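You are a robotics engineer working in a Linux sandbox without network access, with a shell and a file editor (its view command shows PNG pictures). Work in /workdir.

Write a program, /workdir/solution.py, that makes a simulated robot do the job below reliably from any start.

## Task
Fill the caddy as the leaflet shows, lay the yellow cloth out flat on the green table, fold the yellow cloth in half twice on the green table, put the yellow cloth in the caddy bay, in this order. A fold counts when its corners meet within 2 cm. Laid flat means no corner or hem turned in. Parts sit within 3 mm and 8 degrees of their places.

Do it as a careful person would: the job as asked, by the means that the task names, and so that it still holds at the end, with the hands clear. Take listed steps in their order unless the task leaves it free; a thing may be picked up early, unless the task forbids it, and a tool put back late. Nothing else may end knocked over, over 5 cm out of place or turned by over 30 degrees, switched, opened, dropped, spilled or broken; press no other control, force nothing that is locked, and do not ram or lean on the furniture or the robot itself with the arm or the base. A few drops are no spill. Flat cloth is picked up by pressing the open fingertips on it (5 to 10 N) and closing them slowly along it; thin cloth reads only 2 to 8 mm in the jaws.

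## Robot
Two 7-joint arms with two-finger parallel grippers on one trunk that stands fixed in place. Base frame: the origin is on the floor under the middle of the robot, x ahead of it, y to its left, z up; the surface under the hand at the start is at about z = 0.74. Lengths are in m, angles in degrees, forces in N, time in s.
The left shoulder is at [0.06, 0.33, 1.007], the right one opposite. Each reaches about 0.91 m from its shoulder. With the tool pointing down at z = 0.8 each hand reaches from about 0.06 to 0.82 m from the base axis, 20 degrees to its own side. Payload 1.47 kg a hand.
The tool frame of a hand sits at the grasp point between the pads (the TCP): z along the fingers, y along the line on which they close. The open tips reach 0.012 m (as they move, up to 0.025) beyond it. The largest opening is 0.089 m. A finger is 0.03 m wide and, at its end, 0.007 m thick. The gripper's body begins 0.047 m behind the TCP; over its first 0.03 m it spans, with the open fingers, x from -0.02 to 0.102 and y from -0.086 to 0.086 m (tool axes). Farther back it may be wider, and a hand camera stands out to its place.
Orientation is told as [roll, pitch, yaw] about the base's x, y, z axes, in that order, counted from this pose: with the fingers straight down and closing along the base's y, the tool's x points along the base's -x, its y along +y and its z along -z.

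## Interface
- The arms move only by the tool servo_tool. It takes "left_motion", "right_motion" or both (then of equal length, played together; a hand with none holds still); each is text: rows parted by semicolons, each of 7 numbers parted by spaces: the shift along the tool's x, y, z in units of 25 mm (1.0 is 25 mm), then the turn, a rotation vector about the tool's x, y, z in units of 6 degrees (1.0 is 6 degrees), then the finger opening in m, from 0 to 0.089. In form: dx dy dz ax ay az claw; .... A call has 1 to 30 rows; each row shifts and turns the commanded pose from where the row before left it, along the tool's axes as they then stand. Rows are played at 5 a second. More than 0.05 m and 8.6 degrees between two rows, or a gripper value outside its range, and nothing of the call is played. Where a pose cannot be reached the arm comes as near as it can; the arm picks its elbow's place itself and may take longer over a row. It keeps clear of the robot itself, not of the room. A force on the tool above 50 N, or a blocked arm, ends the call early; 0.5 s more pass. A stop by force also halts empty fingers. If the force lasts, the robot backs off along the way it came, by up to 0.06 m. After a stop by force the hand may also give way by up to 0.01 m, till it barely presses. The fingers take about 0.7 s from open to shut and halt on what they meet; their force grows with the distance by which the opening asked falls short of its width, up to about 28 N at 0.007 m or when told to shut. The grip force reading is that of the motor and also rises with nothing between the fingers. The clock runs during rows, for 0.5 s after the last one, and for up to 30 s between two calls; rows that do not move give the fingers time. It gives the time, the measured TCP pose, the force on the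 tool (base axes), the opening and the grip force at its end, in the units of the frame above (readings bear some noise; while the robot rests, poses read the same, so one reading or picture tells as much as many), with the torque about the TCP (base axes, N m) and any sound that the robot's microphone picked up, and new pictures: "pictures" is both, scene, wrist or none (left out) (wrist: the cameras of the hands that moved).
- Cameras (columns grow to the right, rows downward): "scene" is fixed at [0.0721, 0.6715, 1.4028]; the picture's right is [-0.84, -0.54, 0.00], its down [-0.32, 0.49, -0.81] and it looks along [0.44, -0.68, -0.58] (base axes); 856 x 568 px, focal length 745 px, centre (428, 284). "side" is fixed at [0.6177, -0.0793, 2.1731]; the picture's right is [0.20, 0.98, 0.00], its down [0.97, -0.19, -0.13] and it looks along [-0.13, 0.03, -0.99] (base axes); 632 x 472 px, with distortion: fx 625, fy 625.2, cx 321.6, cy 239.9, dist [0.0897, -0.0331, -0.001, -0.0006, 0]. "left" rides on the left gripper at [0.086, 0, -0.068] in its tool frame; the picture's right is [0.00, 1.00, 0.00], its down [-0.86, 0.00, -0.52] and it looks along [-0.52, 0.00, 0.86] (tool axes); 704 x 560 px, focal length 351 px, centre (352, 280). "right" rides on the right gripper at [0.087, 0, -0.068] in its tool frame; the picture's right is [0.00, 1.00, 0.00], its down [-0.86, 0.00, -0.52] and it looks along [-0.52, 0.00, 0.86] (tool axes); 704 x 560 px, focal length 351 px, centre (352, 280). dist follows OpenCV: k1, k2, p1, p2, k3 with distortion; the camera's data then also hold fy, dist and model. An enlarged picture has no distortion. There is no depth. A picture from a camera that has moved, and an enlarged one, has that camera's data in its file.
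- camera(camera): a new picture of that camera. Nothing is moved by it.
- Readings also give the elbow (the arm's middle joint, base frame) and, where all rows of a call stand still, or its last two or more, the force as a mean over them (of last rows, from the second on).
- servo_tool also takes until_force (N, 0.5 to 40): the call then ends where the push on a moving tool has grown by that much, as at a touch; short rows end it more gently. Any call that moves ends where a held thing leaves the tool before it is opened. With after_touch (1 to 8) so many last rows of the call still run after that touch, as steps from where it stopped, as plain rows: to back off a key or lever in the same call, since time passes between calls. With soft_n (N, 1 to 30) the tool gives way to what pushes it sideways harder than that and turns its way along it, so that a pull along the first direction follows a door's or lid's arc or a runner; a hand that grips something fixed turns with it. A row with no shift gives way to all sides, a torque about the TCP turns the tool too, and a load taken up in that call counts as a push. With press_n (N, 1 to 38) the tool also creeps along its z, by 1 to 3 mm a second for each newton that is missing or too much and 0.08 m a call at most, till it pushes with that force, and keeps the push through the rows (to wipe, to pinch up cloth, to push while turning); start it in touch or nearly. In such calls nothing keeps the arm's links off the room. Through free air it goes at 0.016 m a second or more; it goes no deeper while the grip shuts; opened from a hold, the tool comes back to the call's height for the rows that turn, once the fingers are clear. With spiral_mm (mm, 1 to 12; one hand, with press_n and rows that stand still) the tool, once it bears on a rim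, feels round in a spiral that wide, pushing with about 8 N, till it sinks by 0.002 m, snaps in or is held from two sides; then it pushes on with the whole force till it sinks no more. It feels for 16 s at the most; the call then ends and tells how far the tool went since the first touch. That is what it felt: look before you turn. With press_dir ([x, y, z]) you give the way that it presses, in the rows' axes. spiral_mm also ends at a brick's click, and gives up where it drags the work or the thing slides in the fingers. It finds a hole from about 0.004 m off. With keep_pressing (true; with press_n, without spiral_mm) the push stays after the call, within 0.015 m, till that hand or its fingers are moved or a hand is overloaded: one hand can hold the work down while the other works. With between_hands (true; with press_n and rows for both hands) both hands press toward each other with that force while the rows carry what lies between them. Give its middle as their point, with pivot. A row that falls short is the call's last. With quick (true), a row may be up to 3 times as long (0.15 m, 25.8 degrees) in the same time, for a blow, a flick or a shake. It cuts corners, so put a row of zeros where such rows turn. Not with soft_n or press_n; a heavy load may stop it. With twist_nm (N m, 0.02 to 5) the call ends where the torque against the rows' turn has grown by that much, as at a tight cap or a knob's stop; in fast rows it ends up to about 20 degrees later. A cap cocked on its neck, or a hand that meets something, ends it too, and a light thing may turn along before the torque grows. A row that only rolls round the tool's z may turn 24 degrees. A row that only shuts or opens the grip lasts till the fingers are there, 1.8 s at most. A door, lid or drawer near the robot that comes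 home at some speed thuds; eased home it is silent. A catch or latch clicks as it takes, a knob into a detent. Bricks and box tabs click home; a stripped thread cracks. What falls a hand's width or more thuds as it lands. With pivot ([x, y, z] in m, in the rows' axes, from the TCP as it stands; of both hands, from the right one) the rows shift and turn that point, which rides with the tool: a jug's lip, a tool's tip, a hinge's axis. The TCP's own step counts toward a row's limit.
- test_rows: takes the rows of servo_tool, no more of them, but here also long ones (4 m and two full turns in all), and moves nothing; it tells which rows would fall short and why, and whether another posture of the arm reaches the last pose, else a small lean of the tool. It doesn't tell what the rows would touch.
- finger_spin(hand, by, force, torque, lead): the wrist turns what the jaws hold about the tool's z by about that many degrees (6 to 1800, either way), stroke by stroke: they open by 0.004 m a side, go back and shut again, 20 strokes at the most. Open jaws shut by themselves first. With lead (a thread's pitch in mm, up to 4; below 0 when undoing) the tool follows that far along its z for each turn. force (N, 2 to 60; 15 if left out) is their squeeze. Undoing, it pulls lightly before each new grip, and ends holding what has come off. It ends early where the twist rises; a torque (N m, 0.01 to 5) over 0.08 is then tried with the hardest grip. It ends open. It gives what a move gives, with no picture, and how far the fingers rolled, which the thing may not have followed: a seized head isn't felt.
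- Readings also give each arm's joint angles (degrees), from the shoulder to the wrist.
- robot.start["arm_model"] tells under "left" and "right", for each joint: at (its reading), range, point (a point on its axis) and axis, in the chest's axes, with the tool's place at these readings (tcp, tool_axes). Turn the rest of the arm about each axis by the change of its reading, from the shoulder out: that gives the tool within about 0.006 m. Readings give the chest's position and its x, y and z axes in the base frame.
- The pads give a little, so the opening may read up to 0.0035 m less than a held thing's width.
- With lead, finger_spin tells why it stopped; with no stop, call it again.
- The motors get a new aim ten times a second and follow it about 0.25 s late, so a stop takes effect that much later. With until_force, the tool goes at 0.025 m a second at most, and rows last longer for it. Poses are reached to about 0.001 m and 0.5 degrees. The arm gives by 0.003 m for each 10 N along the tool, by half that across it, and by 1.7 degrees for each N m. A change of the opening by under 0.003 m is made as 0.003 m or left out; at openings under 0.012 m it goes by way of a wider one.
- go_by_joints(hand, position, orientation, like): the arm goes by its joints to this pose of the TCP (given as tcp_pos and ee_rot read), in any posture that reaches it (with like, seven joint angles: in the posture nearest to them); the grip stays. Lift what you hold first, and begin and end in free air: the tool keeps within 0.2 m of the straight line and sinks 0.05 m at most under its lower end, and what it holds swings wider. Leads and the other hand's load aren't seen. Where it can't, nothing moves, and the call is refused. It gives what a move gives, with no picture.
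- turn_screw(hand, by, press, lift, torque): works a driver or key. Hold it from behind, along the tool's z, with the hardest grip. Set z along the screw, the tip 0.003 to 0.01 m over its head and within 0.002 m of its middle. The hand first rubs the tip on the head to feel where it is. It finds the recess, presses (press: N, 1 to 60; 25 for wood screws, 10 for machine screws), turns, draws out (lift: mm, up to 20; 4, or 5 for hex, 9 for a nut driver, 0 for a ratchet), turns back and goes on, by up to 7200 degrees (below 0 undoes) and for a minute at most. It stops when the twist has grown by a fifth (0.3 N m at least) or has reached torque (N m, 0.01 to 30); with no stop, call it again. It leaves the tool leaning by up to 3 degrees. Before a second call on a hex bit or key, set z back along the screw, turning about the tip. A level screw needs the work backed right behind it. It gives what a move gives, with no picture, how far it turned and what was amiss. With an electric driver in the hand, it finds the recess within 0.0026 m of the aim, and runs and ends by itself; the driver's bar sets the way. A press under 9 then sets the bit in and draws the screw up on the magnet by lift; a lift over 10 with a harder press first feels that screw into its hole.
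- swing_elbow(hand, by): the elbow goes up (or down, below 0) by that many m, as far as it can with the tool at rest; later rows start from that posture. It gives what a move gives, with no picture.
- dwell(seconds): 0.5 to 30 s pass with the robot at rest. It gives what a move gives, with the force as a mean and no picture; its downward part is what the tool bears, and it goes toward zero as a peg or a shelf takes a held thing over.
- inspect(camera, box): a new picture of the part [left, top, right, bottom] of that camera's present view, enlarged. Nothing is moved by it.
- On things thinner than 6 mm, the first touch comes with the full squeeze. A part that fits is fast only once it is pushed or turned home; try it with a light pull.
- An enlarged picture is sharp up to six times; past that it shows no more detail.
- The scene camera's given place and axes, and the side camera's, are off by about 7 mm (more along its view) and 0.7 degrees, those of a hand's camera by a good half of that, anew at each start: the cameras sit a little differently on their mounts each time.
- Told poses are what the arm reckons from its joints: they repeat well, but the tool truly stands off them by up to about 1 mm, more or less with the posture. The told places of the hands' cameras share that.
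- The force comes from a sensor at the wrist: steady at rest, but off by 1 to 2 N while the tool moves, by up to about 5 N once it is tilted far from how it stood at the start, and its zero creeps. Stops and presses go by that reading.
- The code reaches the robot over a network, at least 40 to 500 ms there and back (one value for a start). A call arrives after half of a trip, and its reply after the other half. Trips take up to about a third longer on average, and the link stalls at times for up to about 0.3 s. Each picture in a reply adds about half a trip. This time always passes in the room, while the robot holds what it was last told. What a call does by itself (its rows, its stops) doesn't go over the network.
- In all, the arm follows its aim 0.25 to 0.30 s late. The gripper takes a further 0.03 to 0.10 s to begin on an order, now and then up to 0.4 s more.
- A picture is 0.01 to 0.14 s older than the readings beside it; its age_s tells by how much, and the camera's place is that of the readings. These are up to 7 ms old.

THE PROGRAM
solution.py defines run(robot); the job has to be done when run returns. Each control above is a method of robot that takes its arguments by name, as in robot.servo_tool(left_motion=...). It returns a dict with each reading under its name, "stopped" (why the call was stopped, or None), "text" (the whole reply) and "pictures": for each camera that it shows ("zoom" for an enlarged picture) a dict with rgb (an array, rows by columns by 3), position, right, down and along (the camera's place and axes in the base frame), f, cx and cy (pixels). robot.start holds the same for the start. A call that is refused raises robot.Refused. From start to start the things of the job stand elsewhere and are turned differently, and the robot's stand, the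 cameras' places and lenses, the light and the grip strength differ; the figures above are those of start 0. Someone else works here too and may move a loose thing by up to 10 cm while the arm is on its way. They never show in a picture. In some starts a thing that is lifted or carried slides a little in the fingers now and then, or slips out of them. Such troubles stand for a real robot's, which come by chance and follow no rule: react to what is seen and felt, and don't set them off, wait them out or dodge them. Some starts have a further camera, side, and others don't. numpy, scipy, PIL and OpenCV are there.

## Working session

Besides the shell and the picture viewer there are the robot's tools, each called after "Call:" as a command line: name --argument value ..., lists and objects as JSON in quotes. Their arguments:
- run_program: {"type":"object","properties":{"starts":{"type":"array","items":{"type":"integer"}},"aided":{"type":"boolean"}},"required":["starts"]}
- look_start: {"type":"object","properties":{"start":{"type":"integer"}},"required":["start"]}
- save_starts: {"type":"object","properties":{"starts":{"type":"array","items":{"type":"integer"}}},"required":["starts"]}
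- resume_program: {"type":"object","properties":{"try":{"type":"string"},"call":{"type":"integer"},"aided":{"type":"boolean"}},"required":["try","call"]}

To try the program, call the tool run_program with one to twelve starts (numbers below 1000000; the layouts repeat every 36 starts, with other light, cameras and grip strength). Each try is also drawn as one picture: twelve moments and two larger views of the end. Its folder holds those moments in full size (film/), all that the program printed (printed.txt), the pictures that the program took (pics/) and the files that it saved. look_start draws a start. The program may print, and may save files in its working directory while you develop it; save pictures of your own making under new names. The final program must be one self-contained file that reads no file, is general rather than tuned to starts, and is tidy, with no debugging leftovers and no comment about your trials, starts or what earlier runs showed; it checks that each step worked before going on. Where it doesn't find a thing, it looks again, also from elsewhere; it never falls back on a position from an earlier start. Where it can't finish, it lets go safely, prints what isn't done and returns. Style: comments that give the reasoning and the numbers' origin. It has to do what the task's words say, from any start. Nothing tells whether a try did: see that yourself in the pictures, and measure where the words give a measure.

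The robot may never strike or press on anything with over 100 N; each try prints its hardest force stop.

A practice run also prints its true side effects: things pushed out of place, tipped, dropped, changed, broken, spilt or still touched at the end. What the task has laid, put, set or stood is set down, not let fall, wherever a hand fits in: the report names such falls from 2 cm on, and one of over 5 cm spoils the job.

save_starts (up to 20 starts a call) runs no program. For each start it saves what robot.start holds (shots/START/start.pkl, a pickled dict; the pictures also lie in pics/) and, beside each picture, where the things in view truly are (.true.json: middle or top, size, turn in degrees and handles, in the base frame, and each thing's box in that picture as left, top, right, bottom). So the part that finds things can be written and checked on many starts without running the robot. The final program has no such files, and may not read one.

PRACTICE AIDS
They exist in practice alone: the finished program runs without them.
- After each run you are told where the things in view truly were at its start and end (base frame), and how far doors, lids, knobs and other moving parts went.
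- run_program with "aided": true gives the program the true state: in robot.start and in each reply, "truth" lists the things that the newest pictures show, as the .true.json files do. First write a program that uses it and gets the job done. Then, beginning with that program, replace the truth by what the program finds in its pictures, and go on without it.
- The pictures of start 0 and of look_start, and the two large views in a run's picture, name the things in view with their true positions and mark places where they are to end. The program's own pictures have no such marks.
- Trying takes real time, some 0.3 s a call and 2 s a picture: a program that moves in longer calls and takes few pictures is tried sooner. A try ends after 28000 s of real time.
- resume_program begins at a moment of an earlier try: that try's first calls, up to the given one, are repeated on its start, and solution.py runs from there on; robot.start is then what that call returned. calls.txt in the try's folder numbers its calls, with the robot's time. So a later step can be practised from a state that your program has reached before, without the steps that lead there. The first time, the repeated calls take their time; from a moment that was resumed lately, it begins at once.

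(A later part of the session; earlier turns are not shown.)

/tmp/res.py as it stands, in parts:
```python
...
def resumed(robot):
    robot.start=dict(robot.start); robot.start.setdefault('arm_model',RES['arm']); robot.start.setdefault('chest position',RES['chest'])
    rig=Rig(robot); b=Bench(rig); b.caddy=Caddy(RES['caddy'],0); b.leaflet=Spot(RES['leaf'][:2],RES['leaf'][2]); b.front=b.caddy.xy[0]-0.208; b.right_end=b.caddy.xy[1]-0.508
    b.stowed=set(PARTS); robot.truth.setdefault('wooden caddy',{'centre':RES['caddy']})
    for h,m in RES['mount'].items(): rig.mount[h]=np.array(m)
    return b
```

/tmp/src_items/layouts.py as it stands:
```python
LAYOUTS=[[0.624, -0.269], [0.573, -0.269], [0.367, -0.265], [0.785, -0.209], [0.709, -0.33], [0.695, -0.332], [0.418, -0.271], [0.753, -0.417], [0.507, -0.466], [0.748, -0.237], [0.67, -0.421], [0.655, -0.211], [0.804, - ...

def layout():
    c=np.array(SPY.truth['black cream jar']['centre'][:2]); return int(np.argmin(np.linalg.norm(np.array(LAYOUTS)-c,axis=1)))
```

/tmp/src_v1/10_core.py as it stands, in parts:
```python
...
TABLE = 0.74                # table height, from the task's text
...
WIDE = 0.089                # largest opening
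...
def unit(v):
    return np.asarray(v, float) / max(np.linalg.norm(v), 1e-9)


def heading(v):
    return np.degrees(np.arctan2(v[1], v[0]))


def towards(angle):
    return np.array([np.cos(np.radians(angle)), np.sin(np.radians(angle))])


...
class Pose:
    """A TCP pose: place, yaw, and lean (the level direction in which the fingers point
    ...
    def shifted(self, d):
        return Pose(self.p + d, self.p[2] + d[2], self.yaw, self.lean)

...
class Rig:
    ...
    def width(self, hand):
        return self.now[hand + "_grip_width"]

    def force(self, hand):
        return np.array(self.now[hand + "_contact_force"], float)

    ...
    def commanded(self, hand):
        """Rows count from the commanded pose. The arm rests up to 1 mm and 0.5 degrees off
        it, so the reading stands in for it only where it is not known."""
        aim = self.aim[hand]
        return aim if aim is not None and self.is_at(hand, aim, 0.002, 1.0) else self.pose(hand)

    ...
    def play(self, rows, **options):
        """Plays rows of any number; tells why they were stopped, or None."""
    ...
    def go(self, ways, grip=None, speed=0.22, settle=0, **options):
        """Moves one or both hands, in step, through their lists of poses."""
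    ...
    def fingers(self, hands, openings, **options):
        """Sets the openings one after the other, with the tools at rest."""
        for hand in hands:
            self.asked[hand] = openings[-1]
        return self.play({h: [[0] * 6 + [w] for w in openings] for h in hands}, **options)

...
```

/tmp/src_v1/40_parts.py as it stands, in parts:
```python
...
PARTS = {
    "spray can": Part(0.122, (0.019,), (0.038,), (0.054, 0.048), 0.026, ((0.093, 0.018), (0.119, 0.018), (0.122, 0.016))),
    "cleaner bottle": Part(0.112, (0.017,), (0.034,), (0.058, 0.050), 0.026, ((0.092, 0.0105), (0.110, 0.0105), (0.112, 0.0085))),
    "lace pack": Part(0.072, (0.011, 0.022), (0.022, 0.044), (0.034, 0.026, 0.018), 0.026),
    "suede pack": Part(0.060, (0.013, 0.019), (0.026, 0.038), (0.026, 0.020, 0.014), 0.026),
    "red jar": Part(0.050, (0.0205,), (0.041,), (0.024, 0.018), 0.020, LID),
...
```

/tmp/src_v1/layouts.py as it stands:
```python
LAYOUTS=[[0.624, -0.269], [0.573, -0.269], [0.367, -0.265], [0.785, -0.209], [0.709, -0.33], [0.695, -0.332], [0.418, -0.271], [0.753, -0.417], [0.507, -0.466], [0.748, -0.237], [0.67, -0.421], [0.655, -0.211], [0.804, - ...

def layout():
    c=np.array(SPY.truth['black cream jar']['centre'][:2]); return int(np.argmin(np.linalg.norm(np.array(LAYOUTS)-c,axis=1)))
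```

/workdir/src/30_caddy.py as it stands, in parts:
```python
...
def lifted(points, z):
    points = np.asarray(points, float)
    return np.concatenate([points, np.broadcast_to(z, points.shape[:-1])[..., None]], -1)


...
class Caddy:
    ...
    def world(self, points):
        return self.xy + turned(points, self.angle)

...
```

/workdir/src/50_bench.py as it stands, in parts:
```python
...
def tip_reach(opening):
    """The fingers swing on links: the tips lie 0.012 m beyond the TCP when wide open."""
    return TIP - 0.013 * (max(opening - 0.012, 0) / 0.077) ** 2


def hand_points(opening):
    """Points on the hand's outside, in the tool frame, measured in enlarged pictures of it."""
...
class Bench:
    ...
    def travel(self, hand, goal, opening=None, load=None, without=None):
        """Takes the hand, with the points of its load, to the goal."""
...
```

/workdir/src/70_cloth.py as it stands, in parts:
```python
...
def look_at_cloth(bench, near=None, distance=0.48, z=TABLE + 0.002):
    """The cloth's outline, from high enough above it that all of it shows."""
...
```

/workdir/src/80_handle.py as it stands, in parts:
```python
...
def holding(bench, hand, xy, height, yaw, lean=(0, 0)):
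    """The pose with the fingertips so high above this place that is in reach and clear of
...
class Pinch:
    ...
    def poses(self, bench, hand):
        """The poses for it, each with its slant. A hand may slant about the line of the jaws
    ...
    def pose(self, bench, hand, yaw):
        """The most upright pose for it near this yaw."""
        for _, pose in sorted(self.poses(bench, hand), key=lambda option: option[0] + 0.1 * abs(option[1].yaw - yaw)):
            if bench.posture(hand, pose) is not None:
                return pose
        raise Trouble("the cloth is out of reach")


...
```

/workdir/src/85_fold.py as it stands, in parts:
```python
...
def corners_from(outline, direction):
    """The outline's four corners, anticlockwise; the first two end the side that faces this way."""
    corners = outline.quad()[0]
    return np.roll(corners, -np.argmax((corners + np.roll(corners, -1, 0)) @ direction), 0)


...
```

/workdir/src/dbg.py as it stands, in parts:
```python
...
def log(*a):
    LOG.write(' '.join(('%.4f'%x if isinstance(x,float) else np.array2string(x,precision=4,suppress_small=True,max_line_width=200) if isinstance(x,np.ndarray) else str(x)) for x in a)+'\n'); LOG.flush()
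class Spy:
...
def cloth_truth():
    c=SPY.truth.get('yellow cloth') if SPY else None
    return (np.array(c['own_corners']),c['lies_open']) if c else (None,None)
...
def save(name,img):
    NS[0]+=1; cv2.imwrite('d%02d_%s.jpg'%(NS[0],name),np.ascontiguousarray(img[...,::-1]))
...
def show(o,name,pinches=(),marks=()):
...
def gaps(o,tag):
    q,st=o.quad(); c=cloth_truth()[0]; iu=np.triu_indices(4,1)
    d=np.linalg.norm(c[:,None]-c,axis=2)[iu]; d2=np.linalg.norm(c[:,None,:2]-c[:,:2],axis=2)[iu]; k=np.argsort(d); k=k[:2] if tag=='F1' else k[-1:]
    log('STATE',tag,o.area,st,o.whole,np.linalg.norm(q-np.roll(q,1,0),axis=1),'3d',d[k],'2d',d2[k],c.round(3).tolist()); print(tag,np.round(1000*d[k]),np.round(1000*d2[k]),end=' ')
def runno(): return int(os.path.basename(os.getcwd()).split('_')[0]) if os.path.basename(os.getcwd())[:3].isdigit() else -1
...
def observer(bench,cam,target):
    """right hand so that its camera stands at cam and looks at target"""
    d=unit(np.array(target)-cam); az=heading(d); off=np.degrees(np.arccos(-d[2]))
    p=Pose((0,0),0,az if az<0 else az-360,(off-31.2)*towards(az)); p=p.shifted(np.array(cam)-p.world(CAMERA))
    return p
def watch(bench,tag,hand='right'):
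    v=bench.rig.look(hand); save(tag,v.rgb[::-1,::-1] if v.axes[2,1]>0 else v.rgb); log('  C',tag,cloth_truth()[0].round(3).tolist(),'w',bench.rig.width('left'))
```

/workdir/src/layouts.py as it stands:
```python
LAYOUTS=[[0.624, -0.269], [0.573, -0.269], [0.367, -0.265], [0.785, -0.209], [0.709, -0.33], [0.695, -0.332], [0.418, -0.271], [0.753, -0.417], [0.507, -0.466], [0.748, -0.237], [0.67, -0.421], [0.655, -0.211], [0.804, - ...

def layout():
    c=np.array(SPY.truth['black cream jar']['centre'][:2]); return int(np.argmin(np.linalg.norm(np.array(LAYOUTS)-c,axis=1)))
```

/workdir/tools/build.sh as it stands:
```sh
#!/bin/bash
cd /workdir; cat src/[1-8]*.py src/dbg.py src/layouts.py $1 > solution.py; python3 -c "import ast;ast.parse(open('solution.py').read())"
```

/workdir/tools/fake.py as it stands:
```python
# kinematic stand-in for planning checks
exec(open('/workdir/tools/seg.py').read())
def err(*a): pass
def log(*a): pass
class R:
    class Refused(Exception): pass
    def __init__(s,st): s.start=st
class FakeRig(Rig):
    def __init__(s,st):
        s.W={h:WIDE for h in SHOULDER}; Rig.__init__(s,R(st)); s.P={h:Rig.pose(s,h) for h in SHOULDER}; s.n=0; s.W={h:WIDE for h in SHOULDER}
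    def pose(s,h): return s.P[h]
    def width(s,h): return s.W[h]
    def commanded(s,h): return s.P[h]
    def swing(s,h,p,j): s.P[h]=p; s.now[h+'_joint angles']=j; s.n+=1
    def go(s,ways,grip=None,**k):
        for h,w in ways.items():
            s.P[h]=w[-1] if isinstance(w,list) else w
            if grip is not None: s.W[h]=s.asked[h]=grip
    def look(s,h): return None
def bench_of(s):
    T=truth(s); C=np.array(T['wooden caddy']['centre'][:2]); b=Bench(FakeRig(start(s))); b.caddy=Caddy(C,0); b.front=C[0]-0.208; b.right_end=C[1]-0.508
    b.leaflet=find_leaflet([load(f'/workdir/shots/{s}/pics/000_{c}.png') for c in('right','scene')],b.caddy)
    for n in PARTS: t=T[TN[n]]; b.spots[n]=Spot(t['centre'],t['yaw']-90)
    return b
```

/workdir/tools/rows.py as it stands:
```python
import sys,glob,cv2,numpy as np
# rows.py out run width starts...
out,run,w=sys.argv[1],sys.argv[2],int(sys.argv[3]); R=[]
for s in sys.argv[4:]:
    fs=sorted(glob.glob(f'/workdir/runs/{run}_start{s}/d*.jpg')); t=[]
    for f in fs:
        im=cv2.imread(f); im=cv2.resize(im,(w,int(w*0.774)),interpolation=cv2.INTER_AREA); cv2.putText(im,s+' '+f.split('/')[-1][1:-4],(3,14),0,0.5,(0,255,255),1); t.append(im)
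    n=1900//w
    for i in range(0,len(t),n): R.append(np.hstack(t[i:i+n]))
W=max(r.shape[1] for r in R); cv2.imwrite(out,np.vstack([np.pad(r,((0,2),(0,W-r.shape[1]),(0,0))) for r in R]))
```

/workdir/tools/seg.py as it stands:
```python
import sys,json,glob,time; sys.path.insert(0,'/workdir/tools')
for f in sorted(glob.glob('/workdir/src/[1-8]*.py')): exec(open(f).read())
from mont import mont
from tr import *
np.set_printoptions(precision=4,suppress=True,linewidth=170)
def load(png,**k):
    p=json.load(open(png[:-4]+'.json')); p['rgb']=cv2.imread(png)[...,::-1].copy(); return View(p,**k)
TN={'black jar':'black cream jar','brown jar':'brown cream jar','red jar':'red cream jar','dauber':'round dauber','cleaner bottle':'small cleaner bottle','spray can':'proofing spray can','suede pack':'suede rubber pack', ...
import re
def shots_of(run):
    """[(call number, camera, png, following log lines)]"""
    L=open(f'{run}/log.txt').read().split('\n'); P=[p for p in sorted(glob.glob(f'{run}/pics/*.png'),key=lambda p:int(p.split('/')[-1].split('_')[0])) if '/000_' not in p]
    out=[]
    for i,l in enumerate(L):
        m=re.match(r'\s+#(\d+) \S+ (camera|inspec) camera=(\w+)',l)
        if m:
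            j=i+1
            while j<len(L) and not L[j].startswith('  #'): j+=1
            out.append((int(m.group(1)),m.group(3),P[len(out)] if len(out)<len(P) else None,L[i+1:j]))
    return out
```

View /tmp/a.jpg

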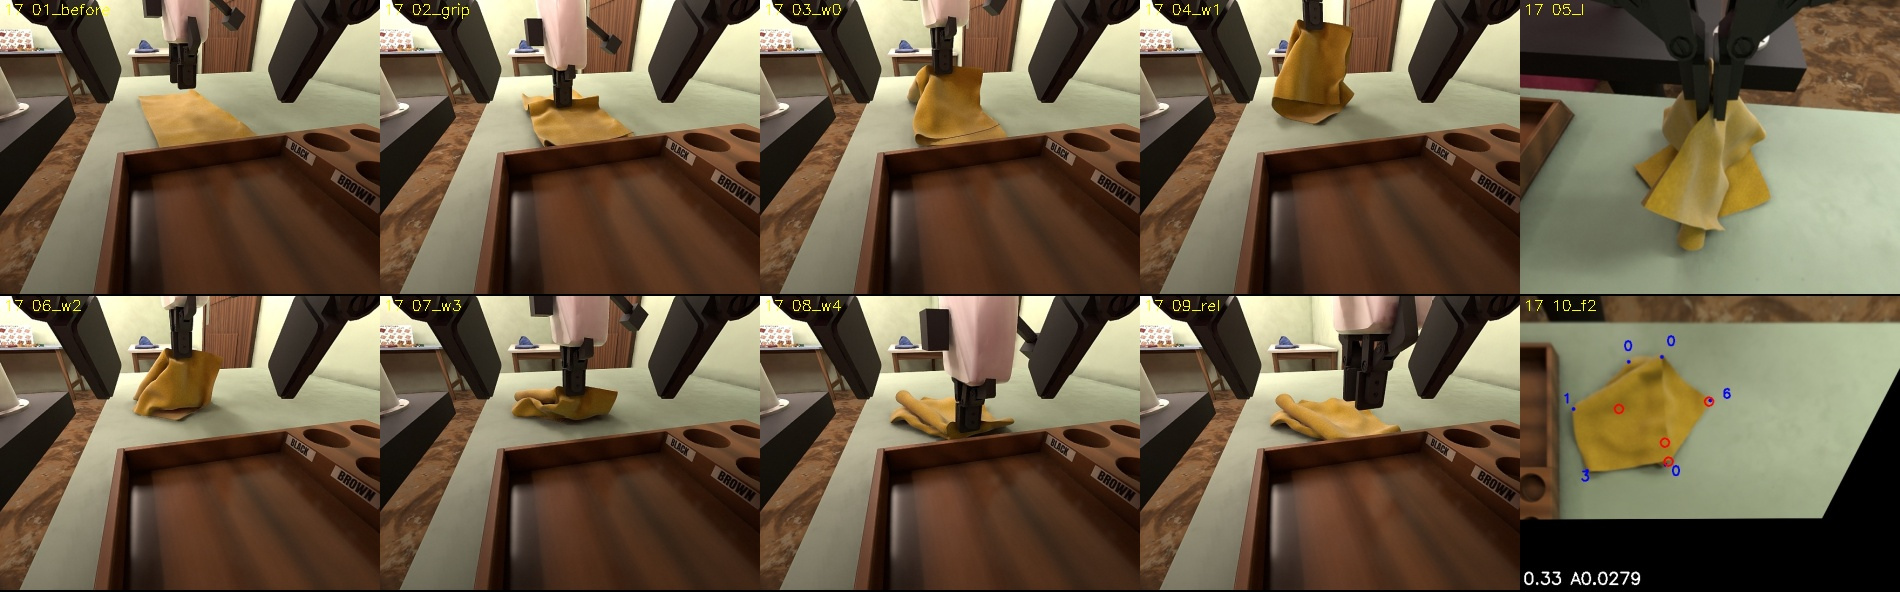

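```bash
cd /workdir && cat > exp5.py <<'EOF'

ROUNDS=12; SLOW=(0.8,0.6,0.4,0.2)
def tipped(pin,d,yaw,w,t,h=0.0):
    """inner pad's tip at pin, outer finger w behind it and t lower; lowest point h above the table"""
    p=Pose((0,0),0,yaw,np.degrees(np.arctan(t/(w+0.009)))*d)
    p=p.shifted(lifted(pin-w/2*d,0)-p.world((0,0,tip_reach(w))))
    return p.shifted((0,0,TABLE+h-p.world(hand_points(w))[:,2].min()))
def rows_of(poses,ws):
    return [[*(a.axes.T@(b.p-a.p)/0.025),*(Rotation.from_matrix(a.axes.T@b.axes).as_rotvec(degrees=True)/6),w] for a,b,w in zip(poses,poses[1:],ws)]
def zoom(bench,tag):
    p=bench.rig.robot.inspect(camera='left',box=[222,220,482,420])['pictures']; save(tag,list(p.values())[0]['rgb']); log('  C',tag,cloth_truth()[0].round(3).tolist(),'w',bench.rig.width('left'))
def run(robot):
    global SPY
    SPY=robot=Spy(robot); bench=resumed(robot); rig=bench.rig; V=runno()-27; log('VAR',V,os.getcwd())
    o=look_at_cloth(bench,np.array([0.43,0.245]),0.4,TABLE+0.005); q=corners_from(o,towards(-90)); d=-unit(q[0]+q[1]-q[2]-q[3]); e=(q[0]+q[1])/2; L=np.linalg.norm((q[2]+q[3])/2-e)
    bench.travel('right',observer(bench,np.array([0.36,-0.14,0.90]),(0.44,0.22,0.68)),WIDE)
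    op,t={0:(0.045,0.003),1:(0.035,0.003),2:(0.06,0.003)}.get(V,(0.05,0.003))
    pin=e+(op-0.005)*d; yaw=heading(d)+90
    p0=tipped(pin,d,yaw,op,t)
    bench.travel('left',p0.shifted((0,0,0.05)),op); rig.go({'left':p0.shifted((0,0,0.015))}); rig.go({'left':p0.shifted((0,0,0.001))},speed=0.025,until_force=5)
    rig.fingers(['left'],[op]*3,press_n=7); zoom(bench,'press')
    ws=list(np.arange(op-0.004,0.011,-0.004)); P=[p0]+[tipped(pin,d,yaw,w,t) for w in ws+[0.004]]
    rig.play({'left':rows_of(P,[op]+ws)+[[0]*6+[ws[-1]]]},press_n=7); zoom(bench,'half')
    rig.fingers(['left'],[0.0]); log('SHUT',rig.width('left'),rig.now['left_grasp_force'],rig.force('left')); zoom(bench,'shut')
    rig.aim['left']=None; rig.go({'left':[rig.pose('left').shifted((0,0,u)) for u in(0.004,0.004,0.022)]},speed=0.05); rig.aim['left']=None
    R=L/2-(op-0.005); f=e+L/2*d
    for i,(s,h) in enumerate(((-0.7*R,0.6*R),(0,0.85*R),(0.6*R,0.55*R),(R-0.012,0.009))):
        rig.go({'left':holding(bench,'left',f+s*d,h,yaw)},speed=0.1,settle=1); watch(bench,'w%d'%i,'left' if i%2 else 'right')
    rig.fingers(['left'],[0.014]*3); rig.go({'left':rig.commanded('left').shifted(lifted(0.015*d,0))},grip=0.04,speed=0.05,settle=1); zoom(bench,'open')
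    for k in range(2): rig.go({'left':rig.commanded('left').shifted(lifted(0.035*d,0))},speed=0.05); zoom(bench,'sweep')
    rig.go({'left':rig.commanded('left').shifted((0,0,0.05))}); watch(bench,'rel')
    o=look_at_cloth(bench,f+0.07*d,0.4,TABLE+0.005); gaps(o,'F2'); show(o,'f2')
EOF
tools/build.sh "/tmp/res.py exp5.py"
```

```text
(no output)
```

Call:
resume_program --try "020_start17" --call 146 --aided true

```text
start 17: the program ran to its end; ended at 352 s after 35 calls; force stops 0; side effects: none; picture: runs/027_start17/film.png
truly, at the start (base frame, m): black cream jar middle [0.503, -0.243, 0.765], turned -11.0 degrees; brown cream jar middle [0.422, -0.291, 0.765], turned -36.0 degrees; red cream jar middle [0.591, -0.249, 0.765], turned 25.0 degrees; round dauber middle [0.486, -0.324, 0.775], turned 177.0 degrees; small cleaner bottle middle [0.637, -0.339, 0.796], turned -95.0 degrees; proofing spray can middle [0.567, -0.323, 0.801], turned 97.0 degrees; suede rubber pack middle [0.602, -0.395, 0.77], turned 178.0 degrees; lace pack middle [0.335, -0.319, 0.776], turned 158.0 degrees; yellow cloth middle [0.557, 0.289, 0.76], its own corners [[0.64, 0.321, 0.749], [0.589, 0.251, 0.741], [0.604, 0.214, 0.764], [0.499, 0.407, 0.742]], 21% lying open; green table top [0.62, 0.08, 0.74], turned -90.0 degrees; caddy bay top [0.422, -0.06, 0.746], turned -90.0 degrees; wooden caddy middle [0.48, -0.06, 0.758], turned -90.0 degrees
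truly, at the end (base frame, m): black cream jar middle [0.503, -0.243, 0.765], turned -11.0 degrees; brown cream jar middle [0.422, -0.291, 0.765], turned -36.0 degrees; red cream jar middle [0.591, -0.249, 0.765], turned 25.0 degrees; round dauber middle [0.486, -0.324, 0.775], turned 177.0 degrees; small cleaner bottle middle [0.637, -0.339, 0.796], turned -95.0 degrees; proofing spray can middle [0.567, -0.323, 0.801], turned 97.0 degrees; suede rubber pack middle [0.602, -0.395, 0.77], turned 178.0 degrees; lace pack middle [0.335, -0.319, 0.776], turned 158.0 degrees; yellow cloth middle [0.428, 0.314, 0.744], its own corners [[0.482, 0.381, 0.749], [0.486, 0.394, 0.741], [0.488, 0.398, 0.751], [0.493, 0.38, 0.75]], 27% lying open; green table top [0.62, 0.08, 0.74], turned -90.0 degrees; caddy bay top [0.422, -0.06, 0.746], turned -90.0 degrees; wooden caddy middle [0.48, -0.06, 0.758], turned -90.0 degrees; leaflet middle [0.824, -0.139, 0.873], turned -86.0 degrees
F2 [19.] [19.]
```

```bash
cd /workdir; for r in runs/027*; do grep -h "VAR\|  C \|SHUT\|STATE" $r/log.txt | cut -c1-220; done; python3 tools/rows.py /tmp/a.jpg 027 316 17
```

```text
VAR 0 /workdir/runs/027_start17
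  C press [[0.515, 0.101, 0.746], [0.486, 0.396, 0.741], [0.482, 0.398, 0.759], [0.519, 0.111, 0.746]] w 0.0454
  C half [[0.498, 0.104, 0.758], [0.486, 0.395, 0.741], [0.482, 0.398, 0.759], [0.506, 0.118, 0.768]] w 0.0125
SHUT 0.0067 14.3000 [ 0.1 -2.1  6.2]
  C shut [[0.488, 0.106, 0.757], [0.486, 0.395, 0.741], [0.482, 0.398, 0.759], [0.502, 0.123, 0.774]] w 0.0067
  C w0 [[0.484, 0.141, 0.821], [0.486, 0.395, 0.741], [0.482, 0.398, 0.759], [0.499, 0.176, 0.831]] w 0.0067
  C w1 [[0.474, 0.213, 0.847], [0.486, 0.395, 0.741], [0.482, 0.398, 0.759], [0.494, 0.238, 0.856]] w 0.0067
  C w2 [[0.469, 0.276, 0.813], [0.486, 0.395, 0.741], [0.483, 0.399, 0.758], [0.488, 0.3, 0.824]] w 0.0067
  C w3 [[0.444, 0.312, 0.774], [0.485, 0.394, 0.741], [0.485, 0.397, 0.757], [0.479, 0.345, 0.784]] w 0.0067
  C open [[0.48, 0.381, 0.756], [0.486, 0.394, 0.741], [0.488, 0.398, 0.752], [0.491, 0.38, 0.75]] w 0.0397
  C sweep [[0.483, 0.381, 0.749], [0.486, 0.394, 0.741], [0.489, 0.398, 0.75], [0.494, 0.38, 0.75]] w 0.0397
  C sweep [[0.482, 0.381, 0.749], [0.486, 0.394, 0.741], [0.488, 0.398, 0.751], [0.493, 0.38, 0.75]] w 0.0397
  C rel [[0.482, 0.381, 0.749], [0.486, 0.394, 0.741], [0.488, 0.398, 0.751], [0.493, 0.38, 0.75]] w 0.0397
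STATE F2 0.0216 0.0031 True [0.1471 0.1487 0.149  0.1425] 3d [0.0187] 2d [0.0187] [[0.482, 0.381, 0.749], [0.486, 0.394, 0.741], [0.488, 0.398, 0.751], [0.493, 0.38, 0.75]]
```

View /tmp/a.jpg

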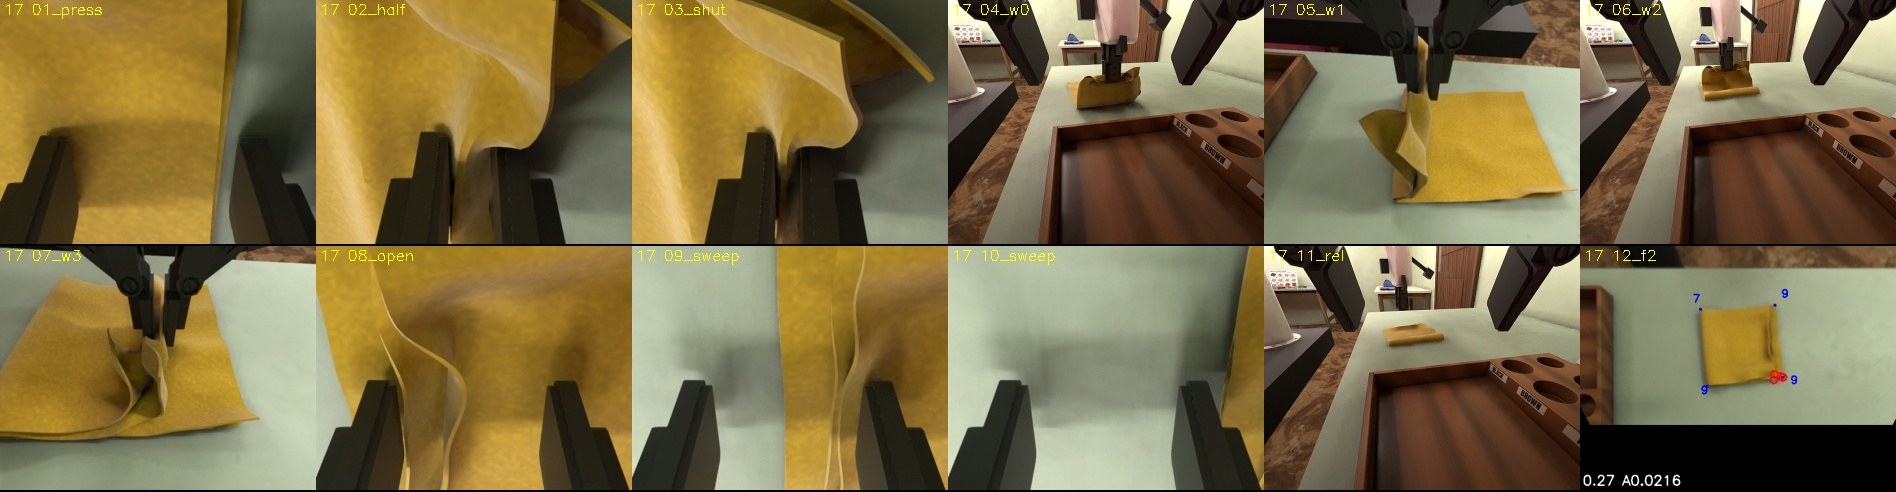

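```bash
cd /workdir && cat > /tmp/t.py <<'EOF'
exec(open('/workdir/tools/fake.py').read())
R_=[]
for s in range(36):
    b=bench_of(s); b.stowed=set(PARTS); b.spots={}; c=b.caddy.xy; o=[]
    for a in (0.25,0.28,0.31,0.34):
        try: o.append(round(np.linalg.norm(holding(b,'right',(b.front+a,c[1]+0.185),0.003,-90).lean)))
        except Trouble: o.append(-1)
    lf=[round(max(a for a in np.arange(0.2,0.5,0.005) if all(b.gaps(np.array([[b.front+x,c[1]+y,TABLE+0.005]]))[0]>0.003 for x in np.arange(0.2,a+.001,0.005))),3) for y in(0.2,0.46)]
    R_.append((o[2] if o[2]>=0 else 99,s,c.round(2).tolist(),o,lf))
for r in sorted(R_): print(*r[1:])
EOF
python3 /tmp/t.py | sed 's/np.float64//g'
```

```text
0 [0.48, -0.06] [0, 0, 0, 4] [(0.495), (0.495)]
4 [0.48, -0.06] [0, 0, 0, 4] [(0.475), (0.495)]
8 [0.53, -0.11] [0, 0, 0, 8] [(0.495), (0.495)]
10 [0.53, -0.11] [0, 0, 0, 8] [(0.41), (0.495)]
12 [0.53, -0.11] [0, 0, 0, 8] [(0.495), (0.495)]
16 [0.43, -0.01] [0, 0, 0, 4] [(0.44), (0.495)]
17 [0.48, -0.06] [0, 0, 0, 4] [(0.495), (0.495)]
20 [0.53, -0.16] [0, 0, 0, 0] [(0.455), (0.495)]
21 [0.48, -0.16] [0, 0, 0, 0] [(0.42), (0.495)]
22 [0.63, -0.31] [0, 0, 0, 8] [(0.495), (0.495)]
27 [0.48, -0.06] [0, 0, 0, 4] [(0.495), (0.495)]
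29 [0.53, -0.21] [0, 0, 0, 0] [(0.395), (0.495)]
30 [0.48, -0.06] [0, 0, 0, 4] [(0.495), (0.495)]
35 [0.43, -0.01] [0, 0, 0, 4] [(0.495), (0.495)]
25 [0.58, -0.16] [0, 0, 4, 12] [(0.38), (0.495)]
6 [0.53, -0.06] [0, 4, 8, 16] [(0.39), (0.495)]
19 [0.53, -0.06] [0, 4, 8, 16] [(0.45), (0.495)]
28 [0.48, -0.01] [0, 4, 8, 12] [(0.415), (0.495)]
18 [0.58, -0.11] [0, 4, 12, 16] [(0.44), (0.495)]
1 [0.43, 0.09] [8, 12, 16, -1] [(0.45), (0.495)]
2 [0.53, -0.01] [4, 8, 16, 24] [(0.42), (0.495)]
5 [0.58, -0.06] [4, 12, 16, 24] [(0.425), (0.495)]
7 [0.58, -0.06] [4, 12, 16, 24] [(0.495), (0.495)]
9 [0.58, -0.06] [4, 12, 16, 24] [(0.46), (0.495)]
11 [0.53, -0.01] [4, 8, 16, 24] [(0.415), (0.495)]
13 [0.53, -0.01] [4, 8, 16, 24] [(0.495), (0.495)]
14 [0.53, -0.01] [4, 8, 16, 24] [(0.45), (0.495)]
15 [0.53, -0.01] [4, 8, 16, 24] [(0.445), (0.495)]
26 [0.53, -0.01] [4, 8, 16, 24] [(0.495), (0.495)]
33 [0.53, -0.01] [4, 8, 16, 24] [(0.48), (0.495)]
3 [0.53, 0.04] [12, 16, 24, 32] [(0.415), (0.495)]
23 [0.53, 0.04] [12, 16, 24, 32] [(0.455), (0.495)]
24 [0.53, 0.04] [12, 16, 24, 32] [(0.445), (0.495)]
34 [0.58, -0.01] [12, 20, 24, 36] [(0.495), (0.495)]
31 [0.63, -0.06] [16, 20, 28, 44] [(0.425), (0.495)]
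32 [0.63, -0.01] [24, 28, 40, -1] [(0.435), (0.495)]
```

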